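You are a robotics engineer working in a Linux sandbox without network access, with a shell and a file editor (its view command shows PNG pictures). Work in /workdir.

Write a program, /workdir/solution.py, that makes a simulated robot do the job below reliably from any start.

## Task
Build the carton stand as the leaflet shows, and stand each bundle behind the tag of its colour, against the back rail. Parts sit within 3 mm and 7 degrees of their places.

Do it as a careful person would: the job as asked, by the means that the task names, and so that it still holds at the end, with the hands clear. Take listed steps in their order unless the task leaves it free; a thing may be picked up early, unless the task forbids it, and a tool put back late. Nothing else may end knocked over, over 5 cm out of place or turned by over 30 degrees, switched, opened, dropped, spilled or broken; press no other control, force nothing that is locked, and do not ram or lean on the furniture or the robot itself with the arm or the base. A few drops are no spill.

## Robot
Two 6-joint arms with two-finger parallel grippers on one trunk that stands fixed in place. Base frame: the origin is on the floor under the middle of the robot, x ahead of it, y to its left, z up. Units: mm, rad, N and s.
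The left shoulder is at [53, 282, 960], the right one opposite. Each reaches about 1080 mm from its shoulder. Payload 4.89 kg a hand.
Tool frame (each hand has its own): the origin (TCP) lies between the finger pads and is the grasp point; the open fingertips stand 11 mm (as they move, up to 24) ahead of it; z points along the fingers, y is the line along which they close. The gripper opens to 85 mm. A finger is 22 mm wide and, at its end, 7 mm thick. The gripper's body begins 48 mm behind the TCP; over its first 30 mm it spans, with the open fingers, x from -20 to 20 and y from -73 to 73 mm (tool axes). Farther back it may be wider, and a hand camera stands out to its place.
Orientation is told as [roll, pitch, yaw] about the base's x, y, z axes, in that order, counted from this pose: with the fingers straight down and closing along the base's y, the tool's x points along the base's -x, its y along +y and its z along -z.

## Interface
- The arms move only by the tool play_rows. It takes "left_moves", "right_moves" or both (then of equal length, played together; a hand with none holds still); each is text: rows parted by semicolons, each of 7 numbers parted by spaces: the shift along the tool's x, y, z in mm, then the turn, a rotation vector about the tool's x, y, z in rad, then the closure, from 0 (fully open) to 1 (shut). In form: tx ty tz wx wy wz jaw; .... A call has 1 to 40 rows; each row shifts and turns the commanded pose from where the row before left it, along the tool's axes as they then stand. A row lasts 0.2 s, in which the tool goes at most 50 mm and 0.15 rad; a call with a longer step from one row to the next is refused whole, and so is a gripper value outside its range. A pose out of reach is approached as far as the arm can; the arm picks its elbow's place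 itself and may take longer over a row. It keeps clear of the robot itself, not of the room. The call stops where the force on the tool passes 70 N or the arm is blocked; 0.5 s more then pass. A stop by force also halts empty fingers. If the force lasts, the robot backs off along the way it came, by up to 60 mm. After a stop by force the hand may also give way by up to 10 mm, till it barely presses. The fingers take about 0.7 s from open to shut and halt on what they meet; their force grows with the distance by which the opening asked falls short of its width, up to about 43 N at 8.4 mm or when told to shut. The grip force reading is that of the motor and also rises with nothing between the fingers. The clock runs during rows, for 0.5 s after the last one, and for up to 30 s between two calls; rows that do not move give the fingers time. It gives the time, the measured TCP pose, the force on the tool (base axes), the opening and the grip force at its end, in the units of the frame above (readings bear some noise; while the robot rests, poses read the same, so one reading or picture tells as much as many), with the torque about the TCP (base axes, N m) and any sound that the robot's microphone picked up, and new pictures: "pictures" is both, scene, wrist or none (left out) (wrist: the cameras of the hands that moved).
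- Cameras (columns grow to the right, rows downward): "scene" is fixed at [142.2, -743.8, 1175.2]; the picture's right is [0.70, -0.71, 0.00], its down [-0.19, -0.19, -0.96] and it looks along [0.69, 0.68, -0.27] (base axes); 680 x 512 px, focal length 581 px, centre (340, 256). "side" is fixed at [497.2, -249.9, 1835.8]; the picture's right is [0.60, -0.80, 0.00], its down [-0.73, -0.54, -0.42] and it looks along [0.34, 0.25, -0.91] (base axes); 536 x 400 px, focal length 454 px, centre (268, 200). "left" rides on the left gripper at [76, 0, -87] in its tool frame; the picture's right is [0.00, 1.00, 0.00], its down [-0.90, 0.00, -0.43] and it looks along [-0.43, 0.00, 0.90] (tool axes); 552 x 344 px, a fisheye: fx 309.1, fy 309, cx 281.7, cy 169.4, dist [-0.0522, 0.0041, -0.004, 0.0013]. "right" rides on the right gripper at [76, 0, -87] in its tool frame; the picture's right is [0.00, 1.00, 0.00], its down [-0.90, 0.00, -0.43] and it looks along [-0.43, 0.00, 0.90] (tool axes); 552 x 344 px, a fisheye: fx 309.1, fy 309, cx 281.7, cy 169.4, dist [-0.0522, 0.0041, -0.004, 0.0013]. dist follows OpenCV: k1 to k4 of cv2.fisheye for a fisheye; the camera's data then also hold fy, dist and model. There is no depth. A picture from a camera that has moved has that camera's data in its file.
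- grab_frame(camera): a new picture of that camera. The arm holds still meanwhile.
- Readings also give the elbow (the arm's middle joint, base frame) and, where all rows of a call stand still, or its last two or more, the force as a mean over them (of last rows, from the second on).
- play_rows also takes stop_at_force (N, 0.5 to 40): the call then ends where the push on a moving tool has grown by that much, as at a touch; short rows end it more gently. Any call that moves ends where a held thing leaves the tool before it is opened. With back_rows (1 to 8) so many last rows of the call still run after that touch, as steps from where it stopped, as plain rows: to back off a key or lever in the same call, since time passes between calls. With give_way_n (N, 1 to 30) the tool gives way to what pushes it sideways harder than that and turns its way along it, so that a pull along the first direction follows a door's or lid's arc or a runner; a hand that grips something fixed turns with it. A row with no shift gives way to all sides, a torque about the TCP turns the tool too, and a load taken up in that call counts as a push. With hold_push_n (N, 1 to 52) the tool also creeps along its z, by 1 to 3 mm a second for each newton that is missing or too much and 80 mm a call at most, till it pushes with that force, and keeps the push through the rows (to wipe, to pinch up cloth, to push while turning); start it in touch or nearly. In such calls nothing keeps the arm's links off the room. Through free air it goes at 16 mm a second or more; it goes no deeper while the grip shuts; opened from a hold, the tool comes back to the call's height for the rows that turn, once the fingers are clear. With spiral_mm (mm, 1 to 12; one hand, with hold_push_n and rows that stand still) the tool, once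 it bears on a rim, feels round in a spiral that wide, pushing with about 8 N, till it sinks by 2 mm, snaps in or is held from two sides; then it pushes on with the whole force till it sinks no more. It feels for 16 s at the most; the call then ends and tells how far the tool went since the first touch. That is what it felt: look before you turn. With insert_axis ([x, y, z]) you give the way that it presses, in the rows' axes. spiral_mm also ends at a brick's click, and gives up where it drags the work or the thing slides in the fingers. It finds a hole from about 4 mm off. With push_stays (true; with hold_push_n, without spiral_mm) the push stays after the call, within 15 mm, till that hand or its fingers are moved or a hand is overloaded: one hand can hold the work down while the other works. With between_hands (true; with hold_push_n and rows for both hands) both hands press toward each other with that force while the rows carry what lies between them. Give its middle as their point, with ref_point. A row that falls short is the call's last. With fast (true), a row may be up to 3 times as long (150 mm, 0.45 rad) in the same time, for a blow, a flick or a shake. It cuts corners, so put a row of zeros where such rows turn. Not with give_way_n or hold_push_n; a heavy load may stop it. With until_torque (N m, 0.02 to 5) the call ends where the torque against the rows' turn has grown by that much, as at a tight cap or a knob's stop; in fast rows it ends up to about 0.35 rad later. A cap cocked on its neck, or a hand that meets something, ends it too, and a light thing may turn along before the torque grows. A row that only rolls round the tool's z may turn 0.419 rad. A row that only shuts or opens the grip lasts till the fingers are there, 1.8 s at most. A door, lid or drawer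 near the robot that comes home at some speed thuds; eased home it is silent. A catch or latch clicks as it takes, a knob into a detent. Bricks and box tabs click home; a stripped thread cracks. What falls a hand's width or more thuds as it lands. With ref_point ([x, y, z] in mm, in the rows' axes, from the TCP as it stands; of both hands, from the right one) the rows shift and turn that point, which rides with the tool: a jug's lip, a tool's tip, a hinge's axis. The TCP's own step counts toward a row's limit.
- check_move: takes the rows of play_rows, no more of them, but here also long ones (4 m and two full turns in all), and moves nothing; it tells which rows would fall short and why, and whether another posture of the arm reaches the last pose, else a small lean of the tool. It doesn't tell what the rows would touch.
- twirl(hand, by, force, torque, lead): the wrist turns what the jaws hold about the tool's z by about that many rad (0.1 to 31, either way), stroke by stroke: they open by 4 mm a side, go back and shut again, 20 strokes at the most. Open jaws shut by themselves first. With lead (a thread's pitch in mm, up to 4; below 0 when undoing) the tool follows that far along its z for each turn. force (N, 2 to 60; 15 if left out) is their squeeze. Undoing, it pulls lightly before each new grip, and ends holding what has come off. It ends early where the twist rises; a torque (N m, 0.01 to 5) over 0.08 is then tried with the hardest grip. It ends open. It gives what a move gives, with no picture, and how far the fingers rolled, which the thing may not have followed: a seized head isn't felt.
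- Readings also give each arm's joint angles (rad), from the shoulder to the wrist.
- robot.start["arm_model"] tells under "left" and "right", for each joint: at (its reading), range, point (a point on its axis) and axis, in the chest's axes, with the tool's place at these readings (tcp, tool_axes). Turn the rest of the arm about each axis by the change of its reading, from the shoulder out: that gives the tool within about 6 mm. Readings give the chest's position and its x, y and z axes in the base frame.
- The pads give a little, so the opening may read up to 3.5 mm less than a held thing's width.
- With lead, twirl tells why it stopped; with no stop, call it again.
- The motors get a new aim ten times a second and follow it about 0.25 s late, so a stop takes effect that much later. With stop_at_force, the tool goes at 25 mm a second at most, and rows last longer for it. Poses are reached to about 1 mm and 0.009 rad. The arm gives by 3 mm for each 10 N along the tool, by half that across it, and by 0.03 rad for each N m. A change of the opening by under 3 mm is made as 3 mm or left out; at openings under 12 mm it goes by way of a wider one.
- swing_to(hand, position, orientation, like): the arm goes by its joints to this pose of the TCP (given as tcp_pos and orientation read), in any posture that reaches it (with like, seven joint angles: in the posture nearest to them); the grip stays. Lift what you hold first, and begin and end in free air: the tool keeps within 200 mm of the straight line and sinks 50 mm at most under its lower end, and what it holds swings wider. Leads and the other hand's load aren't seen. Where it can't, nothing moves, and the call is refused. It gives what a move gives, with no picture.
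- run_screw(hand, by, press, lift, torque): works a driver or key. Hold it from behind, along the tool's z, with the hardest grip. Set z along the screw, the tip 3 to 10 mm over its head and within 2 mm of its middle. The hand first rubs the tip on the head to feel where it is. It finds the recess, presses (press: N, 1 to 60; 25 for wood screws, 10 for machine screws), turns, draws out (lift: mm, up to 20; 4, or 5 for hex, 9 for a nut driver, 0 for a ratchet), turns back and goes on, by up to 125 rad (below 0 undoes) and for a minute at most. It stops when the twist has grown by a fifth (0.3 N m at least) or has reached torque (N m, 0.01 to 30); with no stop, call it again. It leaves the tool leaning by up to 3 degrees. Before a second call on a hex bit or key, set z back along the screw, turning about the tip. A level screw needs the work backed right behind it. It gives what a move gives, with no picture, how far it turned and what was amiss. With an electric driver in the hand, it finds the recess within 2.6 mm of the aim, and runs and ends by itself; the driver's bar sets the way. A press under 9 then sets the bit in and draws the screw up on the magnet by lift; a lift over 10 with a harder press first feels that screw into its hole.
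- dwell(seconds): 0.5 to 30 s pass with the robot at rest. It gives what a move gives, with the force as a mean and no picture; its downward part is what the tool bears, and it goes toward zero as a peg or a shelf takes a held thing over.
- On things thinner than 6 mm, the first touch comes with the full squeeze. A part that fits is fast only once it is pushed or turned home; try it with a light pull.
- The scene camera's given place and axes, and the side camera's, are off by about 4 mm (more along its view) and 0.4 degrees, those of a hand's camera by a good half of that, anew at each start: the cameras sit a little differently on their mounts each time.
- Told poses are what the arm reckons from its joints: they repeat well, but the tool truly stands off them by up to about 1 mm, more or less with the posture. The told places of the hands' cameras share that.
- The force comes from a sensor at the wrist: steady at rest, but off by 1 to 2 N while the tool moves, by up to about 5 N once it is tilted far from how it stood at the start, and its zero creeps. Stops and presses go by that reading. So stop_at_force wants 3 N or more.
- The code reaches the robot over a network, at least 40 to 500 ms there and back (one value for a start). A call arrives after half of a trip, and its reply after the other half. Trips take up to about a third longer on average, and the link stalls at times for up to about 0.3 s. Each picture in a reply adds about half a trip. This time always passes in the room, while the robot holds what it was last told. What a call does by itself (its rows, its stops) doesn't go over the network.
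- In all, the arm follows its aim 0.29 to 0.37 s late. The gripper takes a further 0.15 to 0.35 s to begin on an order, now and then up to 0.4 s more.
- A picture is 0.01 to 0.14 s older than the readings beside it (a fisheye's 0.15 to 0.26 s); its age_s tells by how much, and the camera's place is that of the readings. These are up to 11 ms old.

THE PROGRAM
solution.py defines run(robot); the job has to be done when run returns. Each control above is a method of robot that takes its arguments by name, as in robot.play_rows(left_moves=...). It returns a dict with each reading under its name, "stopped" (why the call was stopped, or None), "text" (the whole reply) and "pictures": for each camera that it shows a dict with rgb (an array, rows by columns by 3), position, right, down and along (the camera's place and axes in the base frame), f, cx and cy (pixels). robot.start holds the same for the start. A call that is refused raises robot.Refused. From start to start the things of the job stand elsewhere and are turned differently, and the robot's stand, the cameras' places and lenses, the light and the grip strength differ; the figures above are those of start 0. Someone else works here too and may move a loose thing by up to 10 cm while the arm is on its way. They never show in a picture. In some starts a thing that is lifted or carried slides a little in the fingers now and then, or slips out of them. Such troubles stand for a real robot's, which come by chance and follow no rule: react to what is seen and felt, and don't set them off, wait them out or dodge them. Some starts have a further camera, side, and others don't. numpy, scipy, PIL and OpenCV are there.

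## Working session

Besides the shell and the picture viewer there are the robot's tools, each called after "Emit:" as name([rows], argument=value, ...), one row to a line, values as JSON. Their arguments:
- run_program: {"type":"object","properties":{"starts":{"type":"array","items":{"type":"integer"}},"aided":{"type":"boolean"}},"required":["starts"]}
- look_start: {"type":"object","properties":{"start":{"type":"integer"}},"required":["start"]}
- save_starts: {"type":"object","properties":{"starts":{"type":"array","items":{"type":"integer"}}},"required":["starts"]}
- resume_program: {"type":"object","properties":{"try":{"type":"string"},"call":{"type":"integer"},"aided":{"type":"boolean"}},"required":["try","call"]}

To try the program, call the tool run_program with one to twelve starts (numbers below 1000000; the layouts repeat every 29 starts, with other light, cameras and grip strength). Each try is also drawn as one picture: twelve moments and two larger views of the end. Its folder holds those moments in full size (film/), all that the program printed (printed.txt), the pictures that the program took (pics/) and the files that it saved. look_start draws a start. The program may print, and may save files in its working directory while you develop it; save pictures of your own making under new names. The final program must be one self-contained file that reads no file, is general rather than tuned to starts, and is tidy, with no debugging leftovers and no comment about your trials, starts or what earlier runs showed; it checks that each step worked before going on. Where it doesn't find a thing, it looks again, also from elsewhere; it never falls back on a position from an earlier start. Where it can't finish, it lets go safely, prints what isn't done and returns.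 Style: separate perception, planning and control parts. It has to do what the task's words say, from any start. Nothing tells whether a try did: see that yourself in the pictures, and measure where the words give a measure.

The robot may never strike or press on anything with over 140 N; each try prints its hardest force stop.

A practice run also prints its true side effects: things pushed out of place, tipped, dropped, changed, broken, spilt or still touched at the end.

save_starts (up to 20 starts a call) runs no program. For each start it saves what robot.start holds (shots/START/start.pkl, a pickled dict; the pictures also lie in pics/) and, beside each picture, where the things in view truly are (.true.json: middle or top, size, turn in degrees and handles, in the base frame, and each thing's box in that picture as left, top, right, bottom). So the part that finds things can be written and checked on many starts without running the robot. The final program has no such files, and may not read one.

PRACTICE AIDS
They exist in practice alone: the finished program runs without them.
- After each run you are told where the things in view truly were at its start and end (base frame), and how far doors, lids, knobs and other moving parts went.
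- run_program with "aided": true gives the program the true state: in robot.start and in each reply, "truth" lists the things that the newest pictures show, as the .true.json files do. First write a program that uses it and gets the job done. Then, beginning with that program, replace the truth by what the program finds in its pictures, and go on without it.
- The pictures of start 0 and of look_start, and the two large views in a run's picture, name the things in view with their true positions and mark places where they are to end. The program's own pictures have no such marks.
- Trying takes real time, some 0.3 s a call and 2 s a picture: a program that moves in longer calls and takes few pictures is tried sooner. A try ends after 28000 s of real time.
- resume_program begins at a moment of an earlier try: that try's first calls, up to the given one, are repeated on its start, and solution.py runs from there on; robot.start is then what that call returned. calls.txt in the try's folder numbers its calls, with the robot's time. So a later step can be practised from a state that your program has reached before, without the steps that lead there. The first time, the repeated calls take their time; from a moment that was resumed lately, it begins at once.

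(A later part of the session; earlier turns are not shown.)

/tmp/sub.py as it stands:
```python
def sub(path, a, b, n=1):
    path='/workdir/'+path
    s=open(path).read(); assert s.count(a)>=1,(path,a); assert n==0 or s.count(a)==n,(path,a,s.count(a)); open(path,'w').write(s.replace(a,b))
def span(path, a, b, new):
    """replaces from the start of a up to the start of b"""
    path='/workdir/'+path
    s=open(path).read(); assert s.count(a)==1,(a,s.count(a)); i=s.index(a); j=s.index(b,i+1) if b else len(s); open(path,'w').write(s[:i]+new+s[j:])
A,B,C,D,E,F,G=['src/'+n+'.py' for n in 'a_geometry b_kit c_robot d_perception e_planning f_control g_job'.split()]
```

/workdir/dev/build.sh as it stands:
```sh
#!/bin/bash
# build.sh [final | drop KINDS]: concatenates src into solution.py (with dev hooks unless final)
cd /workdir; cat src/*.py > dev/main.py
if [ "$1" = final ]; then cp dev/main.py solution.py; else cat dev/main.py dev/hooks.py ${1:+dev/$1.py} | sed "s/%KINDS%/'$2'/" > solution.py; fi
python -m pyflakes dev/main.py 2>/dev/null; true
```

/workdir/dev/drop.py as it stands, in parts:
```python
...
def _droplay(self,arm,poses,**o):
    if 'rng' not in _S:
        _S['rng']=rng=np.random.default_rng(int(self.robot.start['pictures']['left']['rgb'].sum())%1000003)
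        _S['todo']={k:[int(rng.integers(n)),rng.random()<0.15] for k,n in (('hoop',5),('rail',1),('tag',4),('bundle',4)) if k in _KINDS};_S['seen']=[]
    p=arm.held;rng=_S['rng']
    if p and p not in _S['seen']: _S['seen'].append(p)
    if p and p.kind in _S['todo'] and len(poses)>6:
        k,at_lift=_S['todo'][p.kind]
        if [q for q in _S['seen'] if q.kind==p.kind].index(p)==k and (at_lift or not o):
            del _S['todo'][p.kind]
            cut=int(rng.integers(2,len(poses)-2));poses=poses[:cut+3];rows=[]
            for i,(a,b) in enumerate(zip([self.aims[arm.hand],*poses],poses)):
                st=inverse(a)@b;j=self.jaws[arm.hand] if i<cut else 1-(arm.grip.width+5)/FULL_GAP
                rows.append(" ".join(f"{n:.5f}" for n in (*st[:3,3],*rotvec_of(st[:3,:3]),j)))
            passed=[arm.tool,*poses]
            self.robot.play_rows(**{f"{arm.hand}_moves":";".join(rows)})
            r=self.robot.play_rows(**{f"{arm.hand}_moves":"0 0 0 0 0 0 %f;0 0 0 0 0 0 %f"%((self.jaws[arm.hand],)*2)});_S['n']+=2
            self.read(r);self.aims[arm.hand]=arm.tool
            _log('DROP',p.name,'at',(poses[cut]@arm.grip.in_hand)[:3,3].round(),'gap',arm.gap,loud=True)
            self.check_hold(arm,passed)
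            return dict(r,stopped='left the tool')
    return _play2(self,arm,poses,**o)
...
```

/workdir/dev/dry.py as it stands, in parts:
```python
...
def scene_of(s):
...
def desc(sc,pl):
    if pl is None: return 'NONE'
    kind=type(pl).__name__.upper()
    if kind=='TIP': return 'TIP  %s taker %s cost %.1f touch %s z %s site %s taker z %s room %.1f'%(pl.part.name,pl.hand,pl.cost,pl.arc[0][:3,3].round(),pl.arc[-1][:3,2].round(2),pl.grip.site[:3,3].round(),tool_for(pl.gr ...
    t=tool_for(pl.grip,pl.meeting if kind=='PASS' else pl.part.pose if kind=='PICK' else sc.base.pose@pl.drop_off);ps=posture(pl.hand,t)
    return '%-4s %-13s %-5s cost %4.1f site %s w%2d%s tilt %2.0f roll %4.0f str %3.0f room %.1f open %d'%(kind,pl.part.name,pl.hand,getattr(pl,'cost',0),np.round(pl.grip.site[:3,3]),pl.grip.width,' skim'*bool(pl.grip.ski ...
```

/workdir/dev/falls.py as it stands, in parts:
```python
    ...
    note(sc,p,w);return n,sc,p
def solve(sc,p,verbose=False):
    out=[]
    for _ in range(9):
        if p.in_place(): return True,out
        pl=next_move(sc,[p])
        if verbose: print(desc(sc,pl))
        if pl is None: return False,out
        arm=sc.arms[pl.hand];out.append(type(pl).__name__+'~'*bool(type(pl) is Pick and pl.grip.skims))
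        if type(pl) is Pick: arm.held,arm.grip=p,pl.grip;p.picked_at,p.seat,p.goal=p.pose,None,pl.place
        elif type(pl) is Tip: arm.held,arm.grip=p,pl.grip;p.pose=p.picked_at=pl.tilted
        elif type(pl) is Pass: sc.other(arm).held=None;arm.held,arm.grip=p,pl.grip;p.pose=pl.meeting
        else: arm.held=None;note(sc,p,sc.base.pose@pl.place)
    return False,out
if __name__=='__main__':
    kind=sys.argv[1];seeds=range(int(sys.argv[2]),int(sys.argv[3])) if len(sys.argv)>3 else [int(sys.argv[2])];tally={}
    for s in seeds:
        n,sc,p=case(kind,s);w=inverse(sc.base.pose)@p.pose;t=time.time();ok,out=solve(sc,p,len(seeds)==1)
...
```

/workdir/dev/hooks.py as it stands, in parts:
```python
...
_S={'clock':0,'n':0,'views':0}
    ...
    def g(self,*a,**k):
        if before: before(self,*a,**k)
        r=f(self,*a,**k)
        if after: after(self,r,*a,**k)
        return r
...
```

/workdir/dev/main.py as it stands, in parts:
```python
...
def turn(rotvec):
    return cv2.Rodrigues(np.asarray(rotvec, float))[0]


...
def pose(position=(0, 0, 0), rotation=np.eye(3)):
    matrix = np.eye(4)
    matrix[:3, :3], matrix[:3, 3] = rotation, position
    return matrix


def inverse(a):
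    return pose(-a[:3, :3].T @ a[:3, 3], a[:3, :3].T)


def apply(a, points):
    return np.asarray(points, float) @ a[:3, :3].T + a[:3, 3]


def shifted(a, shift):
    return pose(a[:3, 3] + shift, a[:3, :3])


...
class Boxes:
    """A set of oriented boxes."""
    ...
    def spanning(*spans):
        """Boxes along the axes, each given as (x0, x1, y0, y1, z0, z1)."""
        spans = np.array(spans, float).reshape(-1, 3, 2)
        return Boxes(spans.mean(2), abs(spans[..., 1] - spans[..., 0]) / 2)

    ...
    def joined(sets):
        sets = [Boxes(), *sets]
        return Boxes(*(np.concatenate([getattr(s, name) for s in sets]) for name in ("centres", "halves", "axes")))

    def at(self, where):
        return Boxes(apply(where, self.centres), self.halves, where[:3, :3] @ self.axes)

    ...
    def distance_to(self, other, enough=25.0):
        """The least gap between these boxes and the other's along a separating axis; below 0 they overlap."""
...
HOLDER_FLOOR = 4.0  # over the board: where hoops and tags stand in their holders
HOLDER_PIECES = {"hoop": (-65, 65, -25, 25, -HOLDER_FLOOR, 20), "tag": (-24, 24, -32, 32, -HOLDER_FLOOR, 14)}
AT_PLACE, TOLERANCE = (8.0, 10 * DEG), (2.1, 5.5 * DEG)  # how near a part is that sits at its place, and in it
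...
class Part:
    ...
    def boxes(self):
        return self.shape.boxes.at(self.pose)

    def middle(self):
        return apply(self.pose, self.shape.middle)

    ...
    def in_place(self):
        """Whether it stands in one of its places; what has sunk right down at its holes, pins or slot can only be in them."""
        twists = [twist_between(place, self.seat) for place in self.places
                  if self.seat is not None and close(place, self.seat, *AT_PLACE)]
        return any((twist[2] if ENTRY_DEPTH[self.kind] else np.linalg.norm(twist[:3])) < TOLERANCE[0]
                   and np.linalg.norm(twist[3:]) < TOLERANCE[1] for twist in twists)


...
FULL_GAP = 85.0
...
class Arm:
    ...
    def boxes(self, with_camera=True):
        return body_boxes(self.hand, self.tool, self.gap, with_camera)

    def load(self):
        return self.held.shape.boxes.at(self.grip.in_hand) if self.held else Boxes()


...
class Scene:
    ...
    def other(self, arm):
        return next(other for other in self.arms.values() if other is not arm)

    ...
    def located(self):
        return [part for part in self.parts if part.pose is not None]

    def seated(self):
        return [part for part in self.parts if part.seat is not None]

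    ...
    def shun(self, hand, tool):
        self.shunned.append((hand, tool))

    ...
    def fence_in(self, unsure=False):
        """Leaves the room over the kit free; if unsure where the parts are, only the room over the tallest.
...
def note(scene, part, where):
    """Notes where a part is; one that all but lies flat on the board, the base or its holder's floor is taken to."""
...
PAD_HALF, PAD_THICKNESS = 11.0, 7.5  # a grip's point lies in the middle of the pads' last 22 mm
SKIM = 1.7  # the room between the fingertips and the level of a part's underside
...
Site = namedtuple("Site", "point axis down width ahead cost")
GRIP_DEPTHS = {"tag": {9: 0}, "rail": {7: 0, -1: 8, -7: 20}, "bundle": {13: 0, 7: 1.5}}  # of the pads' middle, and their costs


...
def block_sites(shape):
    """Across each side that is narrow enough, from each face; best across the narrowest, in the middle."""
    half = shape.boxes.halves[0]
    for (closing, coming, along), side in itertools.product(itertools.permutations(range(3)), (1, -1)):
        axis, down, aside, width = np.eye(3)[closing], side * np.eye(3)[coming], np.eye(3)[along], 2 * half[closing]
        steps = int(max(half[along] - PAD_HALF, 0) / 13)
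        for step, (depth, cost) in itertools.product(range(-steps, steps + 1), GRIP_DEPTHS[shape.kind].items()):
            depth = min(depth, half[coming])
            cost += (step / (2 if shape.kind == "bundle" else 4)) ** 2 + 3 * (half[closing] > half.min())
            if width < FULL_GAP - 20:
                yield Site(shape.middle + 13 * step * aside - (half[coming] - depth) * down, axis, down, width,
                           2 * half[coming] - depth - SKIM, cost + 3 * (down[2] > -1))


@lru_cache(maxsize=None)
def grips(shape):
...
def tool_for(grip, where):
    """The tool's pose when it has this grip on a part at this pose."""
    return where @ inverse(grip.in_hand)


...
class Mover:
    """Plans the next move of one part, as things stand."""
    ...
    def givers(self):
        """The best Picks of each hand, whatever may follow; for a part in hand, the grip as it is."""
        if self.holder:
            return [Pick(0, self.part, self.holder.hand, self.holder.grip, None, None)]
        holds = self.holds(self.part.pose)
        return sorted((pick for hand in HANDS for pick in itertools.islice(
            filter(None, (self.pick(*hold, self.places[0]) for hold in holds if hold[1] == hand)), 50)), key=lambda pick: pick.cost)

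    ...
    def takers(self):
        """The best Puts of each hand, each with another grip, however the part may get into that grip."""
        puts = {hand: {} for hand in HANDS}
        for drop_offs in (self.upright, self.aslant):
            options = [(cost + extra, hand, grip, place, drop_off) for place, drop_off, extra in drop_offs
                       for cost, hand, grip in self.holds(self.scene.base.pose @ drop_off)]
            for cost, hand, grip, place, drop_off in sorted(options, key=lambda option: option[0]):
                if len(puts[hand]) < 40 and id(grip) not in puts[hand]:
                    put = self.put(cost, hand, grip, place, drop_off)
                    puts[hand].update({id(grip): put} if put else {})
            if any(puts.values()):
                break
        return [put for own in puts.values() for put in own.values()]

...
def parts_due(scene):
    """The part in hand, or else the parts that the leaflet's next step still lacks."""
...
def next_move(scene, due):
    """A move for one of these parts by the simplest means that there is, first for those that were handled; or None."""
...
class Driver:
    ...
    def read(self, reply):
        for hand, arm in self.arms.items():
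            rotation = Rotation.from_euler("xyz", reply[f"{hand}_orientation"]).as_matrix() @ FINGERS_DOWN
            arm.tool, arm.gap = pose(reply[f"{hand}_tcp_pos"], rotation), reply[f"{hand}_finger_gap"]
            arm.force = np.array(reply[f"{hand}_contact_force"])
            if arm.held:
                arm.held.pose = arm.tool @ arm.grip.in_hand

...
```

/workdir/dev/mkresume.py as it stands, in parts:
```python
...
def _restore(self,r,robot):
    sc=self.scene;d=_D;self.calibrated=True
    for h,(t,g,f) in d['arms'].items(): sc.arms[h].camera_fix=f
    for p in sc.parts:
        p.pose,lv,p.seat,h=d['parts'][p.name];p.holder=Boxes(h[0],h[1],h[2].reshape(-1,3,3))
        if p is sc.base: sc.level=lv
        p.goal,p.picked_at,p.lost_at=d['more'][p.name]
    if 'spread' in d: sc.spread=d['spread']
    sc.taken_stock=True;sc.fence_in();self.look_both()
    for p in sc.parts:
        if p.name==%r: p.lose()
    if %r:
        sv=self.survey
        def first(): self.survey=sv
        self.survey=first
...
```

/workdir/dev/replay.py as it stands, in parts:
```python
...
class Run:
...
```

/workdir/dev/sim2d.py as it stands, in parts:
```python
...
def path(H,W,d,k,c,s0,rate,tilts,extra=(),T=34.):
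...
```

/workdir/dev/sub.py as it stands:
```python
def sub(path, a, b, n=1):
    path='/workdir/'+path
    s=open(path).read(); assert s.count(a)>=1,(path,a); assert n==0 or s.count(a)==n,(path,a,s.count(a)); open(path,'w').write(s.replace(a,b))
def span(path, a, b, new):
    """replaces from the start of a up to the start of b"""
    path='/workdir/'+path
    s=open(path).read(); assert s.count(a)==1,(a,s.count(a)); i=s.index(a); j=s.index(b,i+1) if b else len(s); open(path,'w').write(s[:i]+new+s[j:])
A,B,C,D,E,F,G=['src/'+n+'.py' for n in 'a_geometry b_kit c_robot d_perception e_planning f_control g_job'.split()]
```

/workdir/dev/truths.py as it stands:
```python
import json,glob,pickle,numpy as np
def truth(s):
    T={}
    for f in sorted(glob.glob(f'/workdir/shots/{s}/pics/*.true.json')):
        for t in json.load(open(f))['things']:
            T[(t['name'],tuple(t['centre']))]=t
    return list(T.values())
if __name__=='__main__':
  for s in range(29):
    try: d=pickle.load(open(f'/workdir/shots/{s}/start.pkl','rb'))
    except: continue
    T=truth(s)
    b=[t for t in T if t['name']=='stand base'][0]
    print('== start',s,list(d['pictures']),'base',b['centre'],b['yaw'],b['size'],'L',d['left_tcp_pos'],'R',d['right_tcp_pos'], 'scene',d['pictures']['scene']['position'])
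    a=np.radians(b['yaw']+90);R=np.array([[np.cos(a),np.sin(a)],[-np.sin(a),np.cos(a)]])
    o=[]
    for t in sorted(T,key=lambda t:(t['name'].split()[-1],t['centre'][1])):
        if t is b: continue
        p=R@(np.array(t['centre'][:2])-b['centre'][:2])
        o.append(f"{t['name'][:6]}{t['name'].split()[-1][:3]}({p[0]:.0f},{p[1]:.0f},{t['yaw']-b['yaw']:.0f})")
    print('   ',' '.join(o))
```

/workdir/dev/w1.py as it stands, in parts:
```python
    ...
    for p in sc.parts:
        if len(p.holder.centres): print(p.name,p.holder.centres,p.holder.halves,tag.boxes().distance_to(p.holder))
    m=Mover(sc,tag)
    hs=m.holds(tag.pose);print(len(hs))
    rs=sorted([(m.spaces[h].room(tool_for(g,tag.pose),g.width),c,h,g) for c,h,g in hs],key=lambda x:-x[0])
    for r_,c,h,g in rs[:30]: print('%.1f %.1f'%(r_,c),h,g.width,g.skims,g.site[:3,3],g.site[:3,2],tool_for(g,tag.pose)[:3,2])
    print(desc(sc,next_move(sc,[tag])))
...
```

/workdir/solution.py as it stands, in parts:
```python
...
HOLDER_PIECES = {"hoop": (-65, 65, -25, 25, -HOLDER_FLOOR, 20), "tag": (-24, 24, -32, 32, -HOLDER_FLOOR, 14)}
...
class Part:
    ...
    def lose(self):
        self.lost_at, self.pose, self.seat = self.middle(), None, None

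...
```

```bash
cd /workdir/dev; cat > leans.py <<'E'
"""leans.py KIND a b: parts dropped to rest on whatever is there (no sliding), then planned home"""
from dry import *
import falls,os
def true_solids(sc,p):
    out=[q.boxes() for q in sc.located() if q is not p]
    for qs,half in ((sc.hoops,(57.5,110,14)),(sc.tags,(24,123,9))):
        c=np.mean([q.holder.centres[0] for q in qs],0);c[2]=sc.level+half[2]
        out.append(Boxes(c,half,qs[0].holder.axes))
    return Boxes.joined(out+[Boxes.spanning((0,2000,-2000,2000,0,sc.level))])
def drop(shape,w,solids,start):
    w=shifted(w,start*Z)
    if shape.boxes.at(w).distance_to(solids)<0: return None
    for _ in range(60):
        d=shape.boxes.at(w).distance_to(solids)
        if d<0.03: break
        w=shifted(w,-d*Z)
    return w
def settle(shape,w,solids,rng):
    w=drop(shape,w,solids,0)
    if w is None: return None
    h=apply(w,shape.middle)[2]
    for k in range(500):
        s=0.15*0.992**k*rng.random();m=apply(w,shape.middle)
        t=pose(m+rng.normal(0,3*s,3)*(1,1,0),turn(rng.normal(0,s,3)*(1,1,.3)))@pose(-m)@w
        t=drop(shape,t,solids,0.2+25*s)
        if t is not None and apply(t,shape.middle)[2]<h-1e-3: w,h=t,apply(t,shape.middle)[2]
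    return w
def case(kind,seed):
    f=f'/workdir/dev/cases/{kind}{seed}.pkl'
    n,sc,p=falls.case(kind,seed)
    if os.path.exists(f): w=pickle.load(open(f,'rb'))
    else:
        rng=np.random.default_rng(seed+1000);solids=true_solids(sc,p)
        a,b=apply(p.picked_at,p.shape.middle),(sc.base.pose@p.goal)[:3,3];w=None
        while w is None or abs(w[2,0 if kind=='tag' else 1])<.3 and rng.random()<.7:
            xy=a+(b-a)*rng.random()+rng.normal(0,30,3);xy[2]=sc.level+(60 if kind=='tag' else 150)
            R=Rotation.random(random_state=rng).as_matrix()
            w=settle(p.shape,pose(xy,R)@pose(-p.shape.middle),solids,rng)
        os.makedirs(os.path.dirname(f),exist_ok=True);pickle.dump(w,open(f,'wb'))
    note(sc,p,w);sc.taken_stock=True;sc.fence_in();return n,sc,p
if __name__=='__main__':
    kind=sys.argv[1];seeds=range(int(sys.argv[2]),int(sys.argv[3])) if len(sys.argv)==4 else list(map(int,sys.argv[2:]));tally={};bad=[]
    for s in seeds:
        n,sc,p=case(kind,s);w=inverse(sc.base.pose)@p.pose;t=time.time();ok,out=falls.solve(sc,p,len(seeds)==1)
        key=' '.join(out) if ok else 'FAIL';tally[key]=tally.get(key,0)+1
        if not ok or time.time()-t>40: print(s,'L',n,p.name,'seated',len(sc.seated()),'uv',apply(w,p.shape.middle).round(),'up',w[2,:3].round(2),ok,out,'%.0fs'%(time.time()-t),flush=True)
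        if not ok: bad.append(s)
    print(kind,tally,bad)
E
cat run.sh; (timeout 550 ./run.sh leans.py tag 0 50 > f0.txt 2>&1 &); sleep 2; timeout 550 ./run.sh leans.py tag 50 100 > f1.txt 2>&1; sleep 15; cat f0.txt f1.txt
```

```text
#!/bin/bash
# run.sh script.py args: runs with dev on the path
cd /workdir/dev; OMP_NUM_THREADS=1 PYTHONPATH=/workdir/dev:$PYTHONPATH python "$@"
12 L 17 blue tag seated 6 uv [-136.  104.   -5.] up [-0. -1. -0.] False [] 2s
46 L 14 orange tag seated 8 uv [-83. 157.  -3.] up [ 0.84 -0.53  0.1 ] False [] 4s
tag {'Pick~ Put': 36, 'Pick~ Pass Put': 3, 'Pick Put': 4, 'FAIL': 2, 'Pick~ Put Pick~ Put': 4, 'Pick~ Put Pick Put': 1} [12, 46]
54 L 9 red tag seated 8 uv [116.  50.  31.] up [ 1. -0. -0.] False ['Pick~', 'Put', 'Pick~', 'Put', 'Pick~', 'Put', 'Pick~', 'Put', 'Pick~'] 41s
63 L 13 blue tag seated 9 uv [-122.   52.   15.] up [-0.67  0.74  0.  ] False [] 2s
75 L 19 green tag seated 9 uv [-132.  110.   -5.] up [ 0.44 -0.9   0.  ] False [] 2s
76 L 16 red tag seated 9 uv [-68. 143.  -6.] up [-0.87 -0.08 -0.49] True ['Pick~', 'Put', 'Pick~', 'Pass', 'Put'] 47s
77 L 1 red tag seated 6 uv [-144.  -88.   -6.] up [-0.49  0.87 -0.  ] False [] 3s
91 L 21 green tag seated 6 uv [-58. 191. -19.] up [-1. -0.  0.] False [] 3s
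tag {'Pick~ Put': 28, 'Pick Put': 2, 'FAIL': 5, 'Pick~ Put Pick Put': 2, 'Pick~ Put Pick~ Put': 2, 'Pick Put Pick Put': 1, 'Pick~ Pass Put': 8, 'Pick~ Put Pick~ Pass Put': 2} [54, 63, 75, 77, 91]
```

```bash
cd /workdir/dev; cat > /tmp/p.py <<'E'
from sub import *
sub(B,'''{"hoop": (-65, 65, -25, 25, -HOLDER_FLOOR, 20), "tag": (-24, 24, -32, 32, -HOLDER_FLOOR, 14)}''','''{"hoop": (-58, 58, -22, 22, -HOLDER_FLOOR, 24), "tag": (-24, 24, -30, 30, -HOLDER_FLOOR, 14)}''')
E
./run.sh /tmp/p.py && ./build.sh drop none; ./run.sh w1.py | tail -22 | head -12;  ./run.sh leans.py tag 12 46 54 63 75 77 91; (timeout 500 ./run.sh leans.py hoop 0 30 > f0.txt 2>&1 &); sleep 2; timeout 500 ./run.sh leans.py hoop 30 60 > f1.txt 2>&1; sleep 15; cat f0.txt f1.txt
```

```text
-0.2 11.7 right 34.0 True [ 0.  0. 38.] [1. 0. 0.] [ 0.03 -0.29 -0.96]
-0.2 13.8 right 34.0 True [ 0.  0. 38.] [1. 0. 0.] [ 0.31 -0.45 -0.84]
-0.2 14.1 right 34.0 True [ 0.  0. 38.] [1. 0. 0.] [ 0.31 -0.45 -0.84]
-0.3 6.6 left 34.0 True [ 0.  0. 38.] [1. 0. 0.] [-0.39  0.01 -0.92]
-0.3 7.4 left 34.0 True [ 0.  0. 38.] [1. 0. 0.] [-0.39  0.01 -0.92]
-1.0 12.0 left 34.0 True [ 0.  0. 38.] [1. 0. 0.] [ 0.17 -0.38 -0.91]
-1.0 12.5 right 34.0 True [ 0.  0. 38.] [1. 0. 0.] [ 0.17 -0.38 -0.91]
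-1.0 12.7 right 34.0 True [ 0.  0. 38.] [1. 0. 0.] [ 0.17 -0.38 -0.91]
-1.0 12.8 left 34.0 True [ 0.  0. 38.] [1. 0. 0.] [ 0.17 -0.38 -0.91]
-6.1 3.2 left 34.0 False [ 0.  0. 41.] [-0. -0. -1.] [ 0.03 -0.29 -0.96]
-6.1 3.9 left 34.0 False [ 0.  0. 41.] [-0. -0. -1.] [ 0.03 -0.29 -0.96]
-6.1 4.0 right 34.0 False [ 0.  0. 41.] [-0. -0. -1.] [ 0.03 -0.29 -0.96]
12 L 17 blue tag seated 6 uv [-136.  104.   -5.] up [-0. -1. -0.] False [] 2s
54 L 9 red tag seated 8 uv [116.  50.  31.] up [ 1. -0. -0.] False ['Pick~', 'Put', 'Pick~', 'Put', 'Pick~', 'Put', 'Pick~', 'Put', 'Pick~'] 43s
63 L 13 blue tag seated 9 uv [-122.   52.   15.] up [-0.67  0.74  0.  ] False [] 3s
77 L 1 red tag seated 6 uv [-144.  -88.   -6.] up [-0.49  0.87 -0.  ] False [] 3s
tag {'FAIL': 4, 'Pick~ Put': 1, 'Pick~ Put Pick Put': 1, 'Pick~ Put Pick~ Put': 1} [12, 54, 63, 77]
23 L 1 hoop 4 seated 3 uv [ 37. 180.   6.] up [0.35 0.91 0.22] False [] 1s
hoop {'Pick Put': 5, 'Pick~ Put': 11, 'Pick~ Put Pick~ Put': 1, 'Pick~ Pass Put': 4, 'Pick Pass Put': 7, 'Pick~ Put Pick~ Pass Put': 1, 'FAIL': 1} [23]
30 L 3 hoop 2 seated 1 uv [ 38. 270.   9.] up [-0.  1.  0.] False [] 4s
35 L 2 hoop 2 seated 1 uv [ 20. 213.  44.] up [-0.   -0.52  0.85] False [] 17s
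hoop {'FAIL': 2, 'Pick~ Pass Put': 7, 'Pick~ Put': 10, 'Pick Pass Put': 2, 'Pick Put': 8, 'Pick~ Put Pick~ Put': 1} [30, 35]
```

```bash
cd /workdir/dev; python - <<'E'
s=open('leans.py').read()
s=s.replace("if __name__=='__main__':","""def solve(sc,p,verbose=False):
    out=[]
    for _ in range(24):
        if p.in_place(): return True,out
        pl=next_move(sc,parts_due(sc))
        if verbose: print(desc(sc,pl))
        if pl is None or len(out)>8: return False,out
        q,arm=pl.part,sc.arms[pl.hand]
        if q is p: out.append(type(pl).__name__+'~'*bool(type(pl) is Pick and pl.grip.skims))
        if type(pl).__name__=='Nudge': return True,out
        if type(pl) is Pick: arm.held,arm.grip=q,pl.grip;q.picked_at,q.seat,q.goal=q.pose,None,pl.place
        elif type(pl) is Tip: arm.held,arm.grip=q,pl.grip;q.pose=q.picked_at=pl.tilted
        elif type(pl) is Pass: sc.other(arm).held=None;arm.held,arm.grip=q,pl.grip;q.pose=pl.meeting
        else: arm.held=None;note(sc,q,sc.base.pose@pl.place)
    return False,out
if __name__=='__main__':""").replace("falls.solve(","solve(")
open('leans.py','w').write(s)
E
./run.sh leans.py hoop 23 30 35; ./run.sh leans.py tag 54;  (timeout 450 ./run.sh leans.py tag 100 175 > f0.txt 2>&1 &); sleep 2; timeout 450 ./run.sh leans.py tag 175 250 > f1.txt 2>&1; sleep 15; cat f0.txt f1.txt
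```

```text
35 L 2 hoop 2 seated 2 uv [ 20. 213.  44.] up [-0.   -0.52  0.85] False [] 53s
hoop {'Pick~ Pass Put': 2, 'FAIL': 1} [35]
PICK red tag       right cost 11.2 site [ 0.  0. 25.] w34 skim tilt 10 roll   60 str 763 room 3.3 open 52 at [769.  47. 834.]
PUT  red tag       right cost  7.1 site [ 0.  0. 25.] w34 skim tilt 10 roll  -70 str 805 room 1.7 open 52 lean 90
PICK red tag       right cost 13.2 site [ 0.  0. 25.] w50 skim tilt  0 roll   17 str 784 room 1.7 open 55 at [ 911. -160.  803.]
PUT  red tag       right cost  7.1 site [ 0.  0. 25.] w50 skim tilt  0 roll   17 str 784 room 1.7 open 55 lean 90
PICK red tag       right cost 13.2 site [ 0.  0. 25.] w50 skim tilt  0 roll   17 str 784 room 1.7 open 55 at [ 911. -160.  803.]
PUT  red tag       right cost  7.1 site [ 0.  0. 25.] w50 skim tilt  0 roll   17 str 784 room 1.7 open 55 lean 90
PICK red tag       right cost 13.2 site [ 0.  0. 25.] w50 skim tilt  0 roll   17 str 784 room 1.7 open 55 at [ 911. -160.  803.]
PUT  red tag       right cost  7.1 site [ 0.  0. 25.] w50 skim tilt  0 roll   17 str 784 room 1.7 open 55 lean 90
PICK red tag       right cost 13.2 site [ 0.  0. 25.] w50 skim tilt  0 roll   17 str 784 room 1.7 open 55 at [ 911. -160.  803.]
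PUT  red tag       right cost  7.1 site [ 0.  0. 25.] w50 skim tilt  0 roll   17 str 784 room 1.7 open 55 lean 90
54 L 9 red tag seated 8 uv [116.  50.  31.] up [ 1. -0. -0.] False ['Pick~', 'Put', 'Pick~', 'Put', 'Pick~', 'Put', 'Pick~', 'Put', 'Pick~'] 40s
tag {'FAIL': 1} [54]
111 L 13 red tag seated 8 uv [-94. -62.   3.] up [ 1. -0.  0.] False ['Pick~', 'Put', 'Pick~', 'Put', 'Pick~', 'Put', 'Pick~', 'Put', 'Pick~'] 27s
113 L 8 orange tag seated 9 uv [-143.  -56.   -5.] up [-0.82  0.   -0.57] False ['Pick~', 'Put', 'Pick~', 'Put', 'Pick~', 'Put', 'Pick~', 'Put', 'Pick~'] 97s
125 L 13 red tag seated 7 uv [-72. -32.   3.] up [1. 0. 0.] False ['Pick~', 'Put', 'Pick~', 'Put', 'Pick~', 'Put', 'Pick~', 'Put', 'Pick~'] 40s
194 L 27 red tag seated 9 uv [-75. 100.  12.] up [ 0.85 -0.53 -0.  ] False [] 5s
223 L 9 red tag seated 9 uv [260. 106.  -7.] up [ 0.68  0.73 -0.  ] False [] 5s
234 L 13 red tag seated 9 uv [-74. -76.   3.] up [-1. -0.  0.] False [] 5s
tag {'Pick~ Pass Put': 6, 'Pick~ Put': 50, 'Pick Pass Put': 5, 'Pick Put Pick Put': 5, 'Pick~ Put Pick~ Put': 3, 'FAIL': 3, 'Pick~ Put Pick Put': 2, 'Pick Put': 1} [194, 223, 234]
```

```bash
cd /workdir; cat dev/f0.txt | tail -3; for r in runs/0{19,20,21,41,42,43,44}_*; do s=$(grep -h "slipped" $r/printed.txt | sed 's/Looking again: the //; s/ slipped out of the.*//' | tr '\n' ','); [ -n "$s" ] && echo "$r $s $(grep -c 'Looking again' $r/printed.txt) $(grep -h -o 'The stand is built\|Not done.*' $r/printed.txt | cut -c1-60)"; done; ls -d runs/0{19,20,21,41,42,43,44}_* | wc -l
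```

```text
111 L 13 red tag seated 8 uv [-94. -62.   3.] up [ 1. -0.  0.] False ['Pick~', 'Put', 'Pick~', 'Put', 'Pick~', 'Put', 'Pick~', 'Put', 'Pick~'] 27s
113 L 8 orange tag seated 9 uv [-143.  -56.   -5.] up [-0.82  0.   -0.57] False ['Pick~', 'Put', 'Pick~', 'Put', 'Pick~', 'Put', 'Pick~', 'Put', 'Pick~'] 97s
125 L 13 red tag seated 7 uv [-72. -32.   3.] up [1. 0. 0.] False ['Pick~', 'Put', 'Pick~', 'Put', 'Pick~', 'Put', 'Pick~', 'Put', 'Pick~'] 40s
runs/019_start28 hoop 4,red bundle, 2 The stand is built
runs/019_start29 back rail,blue tag,red bundle, 3 The stand is built
runs/019_start32 hoop 3, 1 The stand is built
runs/019_start34 hoop 2,orange tag, 7 The stand is built
runs/019_start36 blue tag, 10 Not done: blue tag, green bundle, blue bundle, orange bundle
runs/020_start39 hoop 3,green tag, 2 The stand is built
runs/020_start42 hoop 4,orange bundle, 3 The stand is built
runs/020_start43 blue tag, 1 The stand is built
runs/021_start51 back rail, 1 The stand is built
runs/021_start52 hoop 5, 1 The stand is built
runs/021_start54 hoop 5,blue bundle, 9 Not done: blue bundle.
runs/021_start55 blue tag, 1 The stand is built
runs/021_start59 hoop 1,hoop 5, 2 The stand is built
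runs/021_start60 blue tag, 1 The stand is built
runs/041_start66 hoop 4,hoop 2, 2 The stand is built
runs/041_start69 hoop 4, 1 The stand is built
runs/041_start72 hoop 3, 1 The stand is built
runs/042_start81 blue bundle, 1 The stand is built
runs/042_start82 hoop 4,green tag, 3 The stand is built
runs/042_start83 green tag, 1 The stand is built
runs/042_start84 hoop 5, 1 The stand is built
runs/043_start86 hoop 2,back rail, 2 The stand is built
runs/043_start89 blue bundle, 1 The stand is built
runs/043_start95 red tag, 1 The stand is built
runs/044_start104 red tag, 3 The stand is built
runs/044_start106 back rail, 1 The stand is built
runs/044_start97 blue bundle, 1 The stand is built
runs/044_start99 red tag, 8 Not done: red tag, green bundle, blue bundle, orange bundle,
84
```

```bash
cd /workdir/dev; cat > w4.py <<'E'
from leans import *
for s in map(int,sys.argv[1:]):
    n,sc,p=case('tag',s);m=Mover(sc,p);print('case',s,'L',n,sc.base.pose[:3,3],P6(sc.base.pose)[3:],p.middle(),(sc.base.pose@p.goal)[:3,3])
    print('takers',len(m.takers))
    for t in m.takers[:12]: print('  ',desc(sc,t),inverse(t.grip.in_hand)[:3,2],inverse(t.grip.in_hand)[:3,0])
    print('givers',len(m.givers))
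    for t in m.givers[:6]+[g for g in m.givers if g.hand!=m.givers[0].hand][:4]: print('  ',desc(sc,t),inverse(t.grip.in_hand)[:3,2])
E
./run.sh w4.py 125 113 234
```

```text
case 125 L 13 [870.  17. 780.] [ 0.  0. 91.] [903.3  -54.23 783.  ] [949.84 -87.62 760.  ]
takers 2
   PUT  red tag       right cost  2.3 site [ 0.  0. 41.] w 6 tilt 10 roll   12 str 803 room 8.3 open 24 lean 0 [ 0.   -0.17 -0.98] [ 0.    0.98 -0.17]
   PUT  red tag       right cost  2.3 site [ 0.  0. 41.] w 6 tilt 10 roll   12 str 803 room 8.3 open 24 lean 0 [ 0.    0.17 -0.98] [ 0.   -0.98 -0.17]
givers 5
   PICK red tag       left  cost 17.0 site [ 0.  0. 25.] w50 skim tilt 20 roll   57 str 804 room 1.7 open 68 at [902. -51. 805.] [-0.94  0.34  0.  ]
   PICK red tag       left  cost 17.4 site [ 0.  0. 25.] w50 skim tilt 20 roll -123 str 804 room 1.7 open 68 at [902. -51. 805.] [-0.94  0.34  0.  ]
   PICK red tag       right cost 20.6 site [ 0.  0. 25.] w50 skim tilt 10 roll   88 str 808 room 0.3 open 68 at [904. -56. 804.] [-0.98 -0.17  0.  ]
   PICK red tag       right cost 22.1 site [ 0.  0. 25.] w50 skim tilt 20 roll  -95 str 803 room -0.2 open 68 at [904. -58. 805.] [-0.94 -0.34  0.  ]
   PICK red tag       left  cost 23.2 site [ 0.  0. 25.] w50 skim tilt 30 roll -123 str 779 room 0.8 open 68 at [902. -49. 805.] [-0.87  0.5   0.  ]
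   PICK red tag       right cost 20.6 site [ 0.  0. 25.] w50 skim tilt 10 roll   88 str 808 room 0.3 open 68 at [904. -56. 804.] [-0.98 -0.17  0.  ]
   PICK red tag       right cost 22.1 site [ 0.  0. 25.] w50 skim tilt 20 roll  -95 str 803 room -0.2 open 68 at [904. -58. 805.] [-0.94 -0.34  0.  ]
case 113 L 8 [ 894. -127.  780.] [0. 0. 0.] [ 751.21 -183.33  774.72] [ 788. -153.  760.]
takers 80
   PUT  orange tag    left  cost  2.1 site [ 0.  0. 41.] w 6 tilt 20 roll   64 str 769 room 6.9 open 24 lean 0 [ 0.   -0.34 -0.94] [ 0.    0.94 -0.34]
   PUT  orange tag    left  cost  2.1 site [ 0.  0. 41.] w 6 tilt 20 roll   64 str 769 room 6.9 open 24 lean 0 [ 0.    0.34 -0.94] [ 0.   -0.94 -0.34]
   PUT  orange tag    left  cost  2.4 site [ 0.  0. 41.] w 6 tilt 20 roll -116 str 769 room 6.9 open 24 lean 0 [ 0.   -0.34 -0.94] [ 0.   -0.94  0.34]
   PUT  orange tag    left  cost  2.4 site [ 0.  0. 41.] w 6 tilt 20 roll -116 str 769 room 6.9 open 24 lean 0 [ 0.    0.34 -0.94] [-0.    0.94  0.34]
   PUT  orange tag    left  cost  2.1 site [ 0.  0. 41.] w 6 tilt 10 roll   62 str 794 room 8.3 open 24 lean 0 [ 0.   -0.17 -0.98] [ 0.    0.98 -0.17]
   PUT  orange tag    left  cost  2.1 site [ 0.  0. 41.] w 6 tilt 10 roll   62 str 794 room 8.3 open 24 lean 0 [ 0.    0.17 -0.98] [ 0.   -0.98 -0.17]
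   PUT  orange tag    left  cost  2.7 site [ 0.  0. 41.] w 6 tilt 30 roll   65 str 746 room 6.0 open 24 lean 0 [ 0.   -0.5  -0.87] [ 0.    0.87 -0.5 ]
   PUT  orange tag    left  cost  2.7 site [ 0.  0. 41.] w 6 tilt 30 roll   65 str 746 room 6.0 open 24 lean 0 [ 0.    0.5  -0.87] [ 0.   -0.87 -0.5 ]
   PUT  orange tag    left  cost  3.0 site [ 0.  0. 41.] w 6 tilt 30 roll -115 str 746 room 6.0 open 24 lean 0 [ 0.   -0.5  -0.87] [ 0.   -0.87  0.5 ]
   PUT  orange tag    left  cost  3.0 site [ 0.  0. 41.] w 6 tilt 30 roll -115 str 746 room 6.0 open 24 lean 0 [ 0.    0.5  -0.87] [-0.    0.87  0.5 ]
   PUT  orange tag    left  cost  2.4 site [ 0.  0. 41.] w 6 tilt 10 roll -118 str 794 room 8.3 open 24 lean 0 [ 0.    0.17 -0.98] [-0.    0.98  0.17]
   PUT  orange tag    left  cost  2.4 site [ 0.  0. 41.] w 6 tilt 10 roll -118 str 794 room 8.3 open 24 lean 0 [ 0.   -0.17 -0.98] [ 0.   -0.98  0.17]
givers 12
   PICK orange tag    right cost  9.9 site [ 0.  8. 12.] w 6 tilt 60 roll   20 str 481 room 2.5 open 11 at [ 738. -204.  789.] [ 0.   -0.5   0.87]
   PICK orange tag    right cost 10.7 site [ 0.  8. 12.] w 6 tilt 60 roll -160 str 481 room 2.5 open 11 at [ 738. -204.  789.] [ 0.   -0.5   0.87]
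   PICK orange tag    right cost 11.9 site [0. 0. 9.] w 6 tilt 60 roll   20 str 488 room 1.8 open 11 at [ 746. -206.  790.] [ 0.   -0.5   0.87]
   PICK orange tag    right cost 12.6 site [0. 0. 9.] w 6 tilt 60 roll -160 str 488 room 1.8 open 11 at [ 746. -206.  790.] [ 0.   -0.5   0.87]
   PICK orange tag    right cost 22.5 site [ 0.  0. 12.] w34 skim tilt  5 roll  -84 str 630 room 0.1 open 39 at [ 751. -185.  805.] [0.87 0.   0.5 ]
   PICK orange tag    right cost 22.6 site [ 0.  0. 12.] w34 skim tilt  5 roll   96 str 630 room 0.1 open 39 at [ 751. -185.  805.] [0.87 0.   0.5 ]
   PICK orange tag    left  cost 23.0 site [ 0.  0. 12.] w34 skim tilt  5 roll   55 str 800 room 0.1 open 39 at [ 751. -185.  805.] [0.87 0.   0.5 ]
   PICK orange tag    left  cost 23.4 site [ 0.  0. 12.] w34 skim tilt  5 roll -125 str 800 room 0.1 open 39 at [ 751. -185.  805.] [0.87 0.   0.5 ]
case 234 L 13 [870.  17. 780.] [ 0.  0. 91.] [947.77 -55.85 783.  ] [949.84 -87.62 760.  ]
takers 2
   PUT  red tag       right cost  2.3 site [ 0.  0. 41.] w 6 tilt 10 roll   12 str 803 room 8.3 open 24 lean 0 [ 0.   -0.17 -0.98] [ 0.    0.98 -0.17]
   PUT  red tag       right cost  2.3 site [ 0.  0. 41.] w 6 tilt 10 roll   12 str 803 room 8.3 open 24 lean 0 [ 0.    0.17 -0.98] [ 0.   -0.98 -0.17]
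givers 0
```

```bash
cd /workdir/dev; python - <<'E'
s=open('leans.py').read()
s=s.replace("""        else: arm.held=None;note(sc,q,sc.base.pose@pl.place)
""","""        else:
            arm.held=None;note(sc,q,sc.base.pose@pl.place)
            if not q.in_place(): sc.shun(pl.hand,tool_for(pl.grip,sc.base.pose@pl.drop_off))
""").replace("len(out)>8","len(out)>11").replace("range(24)","range(30)")
open('leans.py','w').write(s)
E
cat > /tmp/p.py <<'E'
from sub import *
sub(E,'''GRIP_DEPTHS = {"tag": {9: 0}, "rail": {7: 0, -1: 8, -7: 20}, "bundle": {13: 0, 7: 1.5}}  # of the pads' middle, and their costs
''','''# How far in from a face the pads' middle may lie, and what that costs.
GRIP_DEPTHS = {"tag": {9: 0, 3: 10, -3: 20}, "rail": {7: 0, -1: 8, -7: 20}, "bundle": {13: 0, 7: 1.5}}
''')
sub(E,'''        steps = int(max(half[along] - PAD_HALF, 0) / 13)
        for step, (depth, cost) in itertools.product(range(-steps, steps + 1), GRIP_DEPTHS[shape.kind].items()):
            depth = min(depth, half[coming])
            cost += (step / (2 if shape.kind == "bundle" else 4)) ** 2 + 3 * (half[closing] > half.min())
            if width < FULL_GAP - 20:
                yield Site(shape.middle + 13 * step * aside - (half[coming] - depth) * down, axis, down, width,
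                           2 * half[coming] - depth - SKIM, cost + 3 * (down[2] > -1))
''','''        steps = int(max(half[along] - PAD_HALF, 0) / 13)
        offsets = {13 * step: (step / (2 if shape.kind == "bundle" else 4)) ** 2 for step in range(-steps, steps + 1)}
        offsets |= {end * (half[along] - 4): 12 for end in (1, -1) if shape.kind == "tag" and half[along] > PAD_HALF}
        depths = {half[coming]: 0} if half[coming] < PAD_HALF / 2 else GRIP_DEPTHS[shape.kind]
        for offset, depth in itertools.product(offsets, depths) if width < FULL_GAP - 20 else ():
            cost = offsets[offset] + depths[depth] + 3 * (half[closing] > half.min()) + 3 * (down[2] > -1)
            depth = min(depth, half[coming])
            yield Site(shape.middle + offset * aside - (half[coming] - depth) * down, axis, down, width,
                       2 * half[coming] - depth - SKIM, cost)
''')
sub(E,'''                    puts[hand].update({id(grip): put} if put else {})
            if any(puts.values()):
                break
''','''                    puts[hand].update({id(grip): put} if put else {})
            if sum(map(len, puts.values())) >= 10:
                break
''')
E
./run.sh /tmp/p.py && ./build.sh drop none; ./run.sh w1.py | tail -1; (timeout 500 ./run.sh leans.py tag 12 54 63 77 111 > f0.txt 2>&1 &); timeout 500 ./run.sh leans.py tag 113 125 194 223 234; sleep 20; cat f0.txt
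```

```text
PICK red tag       left  cost 34.7 site [ 0.  0. 46.] w34 skim tilt 17 roll   23 str 642 room 3.5 open 41 at [768.  87. 804.]
223 L 9 red tag seated 9 uv [260. 106.  -7.] up [ 0.68  0.73 -0.  ] False [] 21s
234 L 13 red tag seated 9 uv [-74. -76.   3.] up [-1. -0.  0.] False [] 7s
tag {'Pick~ Pass Put': 2, 'Pick~ Put Pick~ Pass Put': 1, 'FAIL': 2} [223, 234]
63 L 13 blue tag seated 9 uv [-122.   52.   15.] up [-0.67  0.74  0.  ] False [] 16s
tag {'Pick Pass Put': 2, 'Pick~ Pass Put': 1, 'FAIL': 1, 'Pick~ Put Pick~ Pass Put': 1} [63]
```

```bash
cd /workdir/dev; cat > plans.py <<'E'
"""plans.py a b: the plan sequence of each layout"""
from dry import *
for n in range(int(sys.argv[1]),int(sys.argv[2])):
    sc=scene_of(n);sc.taken_stock=True
    for _ in range(60):
        due=parts_due(sc)
        if not due or due[0].kind=='bundle' and len(sys.argv)<4: break
        pl=next_move(sc,due);print(n,desc(sc,pl)[:95])
        if pl is None: break
        q,arm=pl.part,sc.arms[pl.hand]
        if type(pl) is Pick: arm.held,arm.grip=q,pl.grip;q.picked_at,q.seat,q.goal=q.pose,None,pl.place
        elif type(pl) is Pass: sc.other(arm).held=None;arm.held,arm.grip=q,pl.grip;q.pose=pl.meeting
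        else: arm.held=None;note(sc,q,sc.base.pose@pl.place)
E
mkdir -p /tmp/olddev; cp *.py /tmp/olddev/; cat ../old/src_043/*.py > /tmp/olddev/main.py; sed -i 's#/workdir/dev#/tmp/olddev#' /tmp/olddev/util.py
(cd /tmp/olddev; OMP_NUM_THREADS=1 timeout 550 python plans.py 0 29 > /workdir/dev/b1.txt 2>&1 &) ; timeout 550 ./run.sh plans.py 0 29 > b2.txt 2>&1; sleep 5; wc -l b1.txt b2.txt; diff b1.txt b2.txt | head -60
```

```text
   580 b1.txt
   580 b2.txt
  1160 total
```

```bash
cd /workdir/dev; ./build.sh drop none; python - <<'E'
import pickle
s=pickle.load(open('/workdir/runs/045_start99/snaps.pkl','rb')) if False else None
E
grep -n "red tag" ../runs/045_start99/log.txt | cut -c1-80 | head; ./run.sh -c "
from replay import *
r=Run('045_start99');print([k for k in r.snaps if 186<k<200])"; LOSE='red tag' ./run.sh mkresume.py 045_start99 193; tail -c 700 ../solution.py
```

```text
47:[ 36    80s] PART red tag [732.87 160.6  762.98  -0.     0.     1.53]  
250:[190   434s] PICK red tag       right cost  3.2 site [ 0.  0. 41.] w 6 tilt 
258:[197   451s] PUT  red tag       right cost  1.6 site [ 0.  0. 41.] w 6 tilt 
269:[207   472s] SEAT red tag [-0.16 -0.48  0.07  0.    0.13  0.19] base [ 853.4
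402:[293   652s] PART red tag [ 749.99 -218.83  761.04    0.      0.13    2.19] 
[189, 190, 194]
elf.robot.play_rows(**{f"{arm.hand}_moves":"0 0 0 0 0 0 %f;0 0 0 0 0 0 %f"%((self.jaws[arm.hand],)*2)});_S['n']+=2
            self.read(r);self.aims[arm.hand]=arm.tool
            _log('DROP',p.name,'at',(poses[cut]@arm.grip.in_hand)[:3,3].round(),'gap',arm.gap,loud=True)
            self.check_hold(arm,passed)
            return dict(r,stopped='left the tool')
    return _play2(self,arm,poses,**o)
Driver.play=_droplay
def _found(self,*a):
    for p in self.scene.parts[1:]:
        if p.picked_at is not None and p.seat is None and not self.scene.holder_of(p) and p.pose is not None: _log('FOUND',p.name,p.middle().round(),'up',p.pose[2,:3].round(2),loud=True)
_wrap(Job,'survey',after=_found)Traceback (most recent call last):
  File "/workdir/dev/mkresume.py", line 4, in <module>
    r=Run(sys.argv[1]);d=r.snaps[int(sys.argv[2])]
                         ~~~~~~~^^^^^^^^^^^^^^^^^^
KeyError: 193
```

```bash
cd /workdir/dev; python - <<'E'
s=open('mkresume.py').read()
s=s.replace("""        if p.name==%r: p.lose()""","""        if len(p.holder.centres):
            new=Boxes.spanning(HOLDER_PIECES[p.kind]);c=p.holder.centres.copy();c[:,2]=sc.level+new.halves[0,2];p.holder=Boxes(c,new.halves,p.holder.axes)
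        if p.name==%r:
            if p.picked_at is None: p.picked_at=p.pose
            p.lose()""")
open('mkresume.py','w').write(s)
E
./build.sh drop none; LOSE='red tag' ./run.sh mkresume.py 045_start99 194; python -c "import ast;ast.parse(open('/workdir/solution.py').read())"
```

```text
(no output)
```

Emit:
resume_program(try="044_start99", call=202)

```text
start 99: the program ran to its end; ended at 460 s after 2 calls; force stops 0; side effects: none; picture: runs/046_start99/film.png
truly, at the start (base frame, mm): stand base middle [853.0, -138.0, 778.0], turned -88.0 degrees; wire hoop middle [860.0, 223.0, 805.0], turned -88.0 degrees; wire hoop middle [862.0, 178.0, 805.0], turned -88.0 degrees; wire hoop middle [864.0, 133.0, 805.0], turned -88.0 degrees; wire hoop middle [865.0, 88.0, 805.0], turned -88.0 degrees; wire hoop middle [867.0, 43.0, 805.0], turned -88.0 degrees; back rail middle [688.0, -143.0, 772.0], turned -88.0 degrees; green size tag middle [735.0, 95.0, 787.0], turned -88.0 degrees; green-banded bundle middle [851.0, -379.0, 808.0], turned -88.0 degrees; blue size tag middle [730.0, 223.0, 787.0], turned -88.0 degrees; blue-banded bundle middle [855.0, -511.0, 813.0], turned -88.0 degrees; orange size tag middle [737.0, 31.0, 787.0], turned -88.0 degrees; orange-banded bundle middle [849.0, -313.0, 819.0], turned -88.0 degrees; red size tag middle [733.0, 159.0, 787.0], turned -88.0 degrees; red-banded bundle middle [853.0, -445.0, 826.0], turned -88.0 degrees; tag holder middle [734.0, 127.0, 767.0], turned -88.0 degrees
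truly, at the end (base frame, mm): stand base middle [853.0, -138.0, 778.0], turned -88.0 degrees; wire hoop middle [874.0, -33.0, 803.0], turned -88.0 degrees; wire hoop middle [875.0, -85.0, 803.0], turned -88.0 degrees; wire hoop middle [878.0, -137.0, 803.0], turned -88.0 degrees; wire hoop middle [880.0, -189.0, 803.0], turned -88.0 degrees; wire hoop middle [882.0, -241.0, 803.0], turned -88.0 degrees; back rail middle [965.0, -135.0, 794.0], turned -88.0 degrees; green size tag middle [744.0, -64.0, 785.0], turned -88.0 degrees; green-banded bundle middle [851.0, -379.0, 808.0], turned -88.0 degrees; blue size tag middle [746.0, -115.0, 785.0], turned -88.0 degrees; blue-banded bundle middle [855.0, -511.0, 813.0], turned -88.0 degrees; orange size tag middle [748.0, -168.0, 785.0], turned -88.0 degrees; orange-banded bundle middle [849.0, -313.0, 819.0], turned -88.0 degrees; red size tag middle [778.0, 69.0, 771.0], turned 55.0 degrees; red-banded bundle middle [853.0, -445.0, 826.0], turned -88.0 degrees; stand board middle [823.0, -139.0, 754.0], turned -88.0 degrees
Traceback (most recent call last):
  File "solution.py", line 2317, in run
    try: _run(robot)
         ~~~~^^^^^^^
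  File "solution.py", line 2234, in run
    done = job.build()
  File "solution.py", line 2203, in build
    self.survey()
    ~~~~~~~~~~~^^
  File "solution.py", line 2286, in g
    r=f(self,*a,**k)
  File "solution.py", line 2286, in g
    r=f(self,*a,**k)
  File "solution.py", line 1992, in survey
    fresh = self.look_round(scene.base.middle(), looks)
  File "solution.py", line 1961, in look_round
    views.append(self.glance(arm, centre + [ahead, side * aside, 0], 290, side * yaw, pitch))
                 ~~~~~~~~~~~^^^^^^^^^^^^^^^^^^^^^^^^^^^^^^^^^^^^^^^^^^^^^^^^^^^^^^^^^^^^^^^^
  File "solution.py", line 1952, in glance
    self.travel(arm, *poses, slack=25)
    ~~~~~~~~~~~^^^^^^^^^^^^^^^^^^^^^^^
  File "solution.py", line 1920, in travel
    stopped = self.driver.travel(arm, corners)
  File "solution.py", line 1858, in travel
    stopped = self.move(arm, [(corner, CARRYING if arm.held else BRISK) for corner in corners])
  File "solution.py", line 1851, in move
    stopped = self.play(arm, poses[first:first + ROWS_PER_CALL], **options)["stopped"]
              ~~~~~~~~~^^^^^^^^^^^^^^^^^^^^^^^^^^^^^^^^^^^^^^^^^^^^^^^^^^^^
  File "solution.py", line 2333, in _droplay
    _S['rng']=rng=np.random.default_rng(int(self.robot.start['pictures']['left']['rgb'].sum())%1000003)
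                                            ~~~~~~~~~~~~~~~~~~~~~~~~~~~~^^^^^^^^
KeyError: 'left'
[  2] END cpu 1 clock 0
```

```bash
cd /workdir/dev; python - <<'E'
s=open('drop.py').read()
s=s.replace("int(self.robot.start['pictures']['left']['rgb'].sum())%1000003","int(sum(q['rgb'].sum() for q in self.robot.start['pictures'].values()))%1000003")
s=s.replace("""        if [q for q in _S['seen'] if q.kind==p.kind].index(p)==k and (at_lift or not o):
            del _S['todo'][p.kind]
""","""        if [q for q in _S['seen'] if q.kind==p.kind].index(p)==k*(p.kind+'*' not in _KINDS or _S.setdefault('again',0)) and (at_lift or not o):
            del _S['todo'][p.kind]
            if p.kind+'*' in _KINDS: _S['again']=1;_S['todo'][p.kind]=[[q for q in _S['seen'] if q.kind==p.kind].index(p)+1,rng.random()<0.3]
""")
open('drop.py','w').write(s)
E
./build.sh drop none; LOSE='red tag' ./run.sh mkresume.py 045_start99 194
```

```text
(no output)
```

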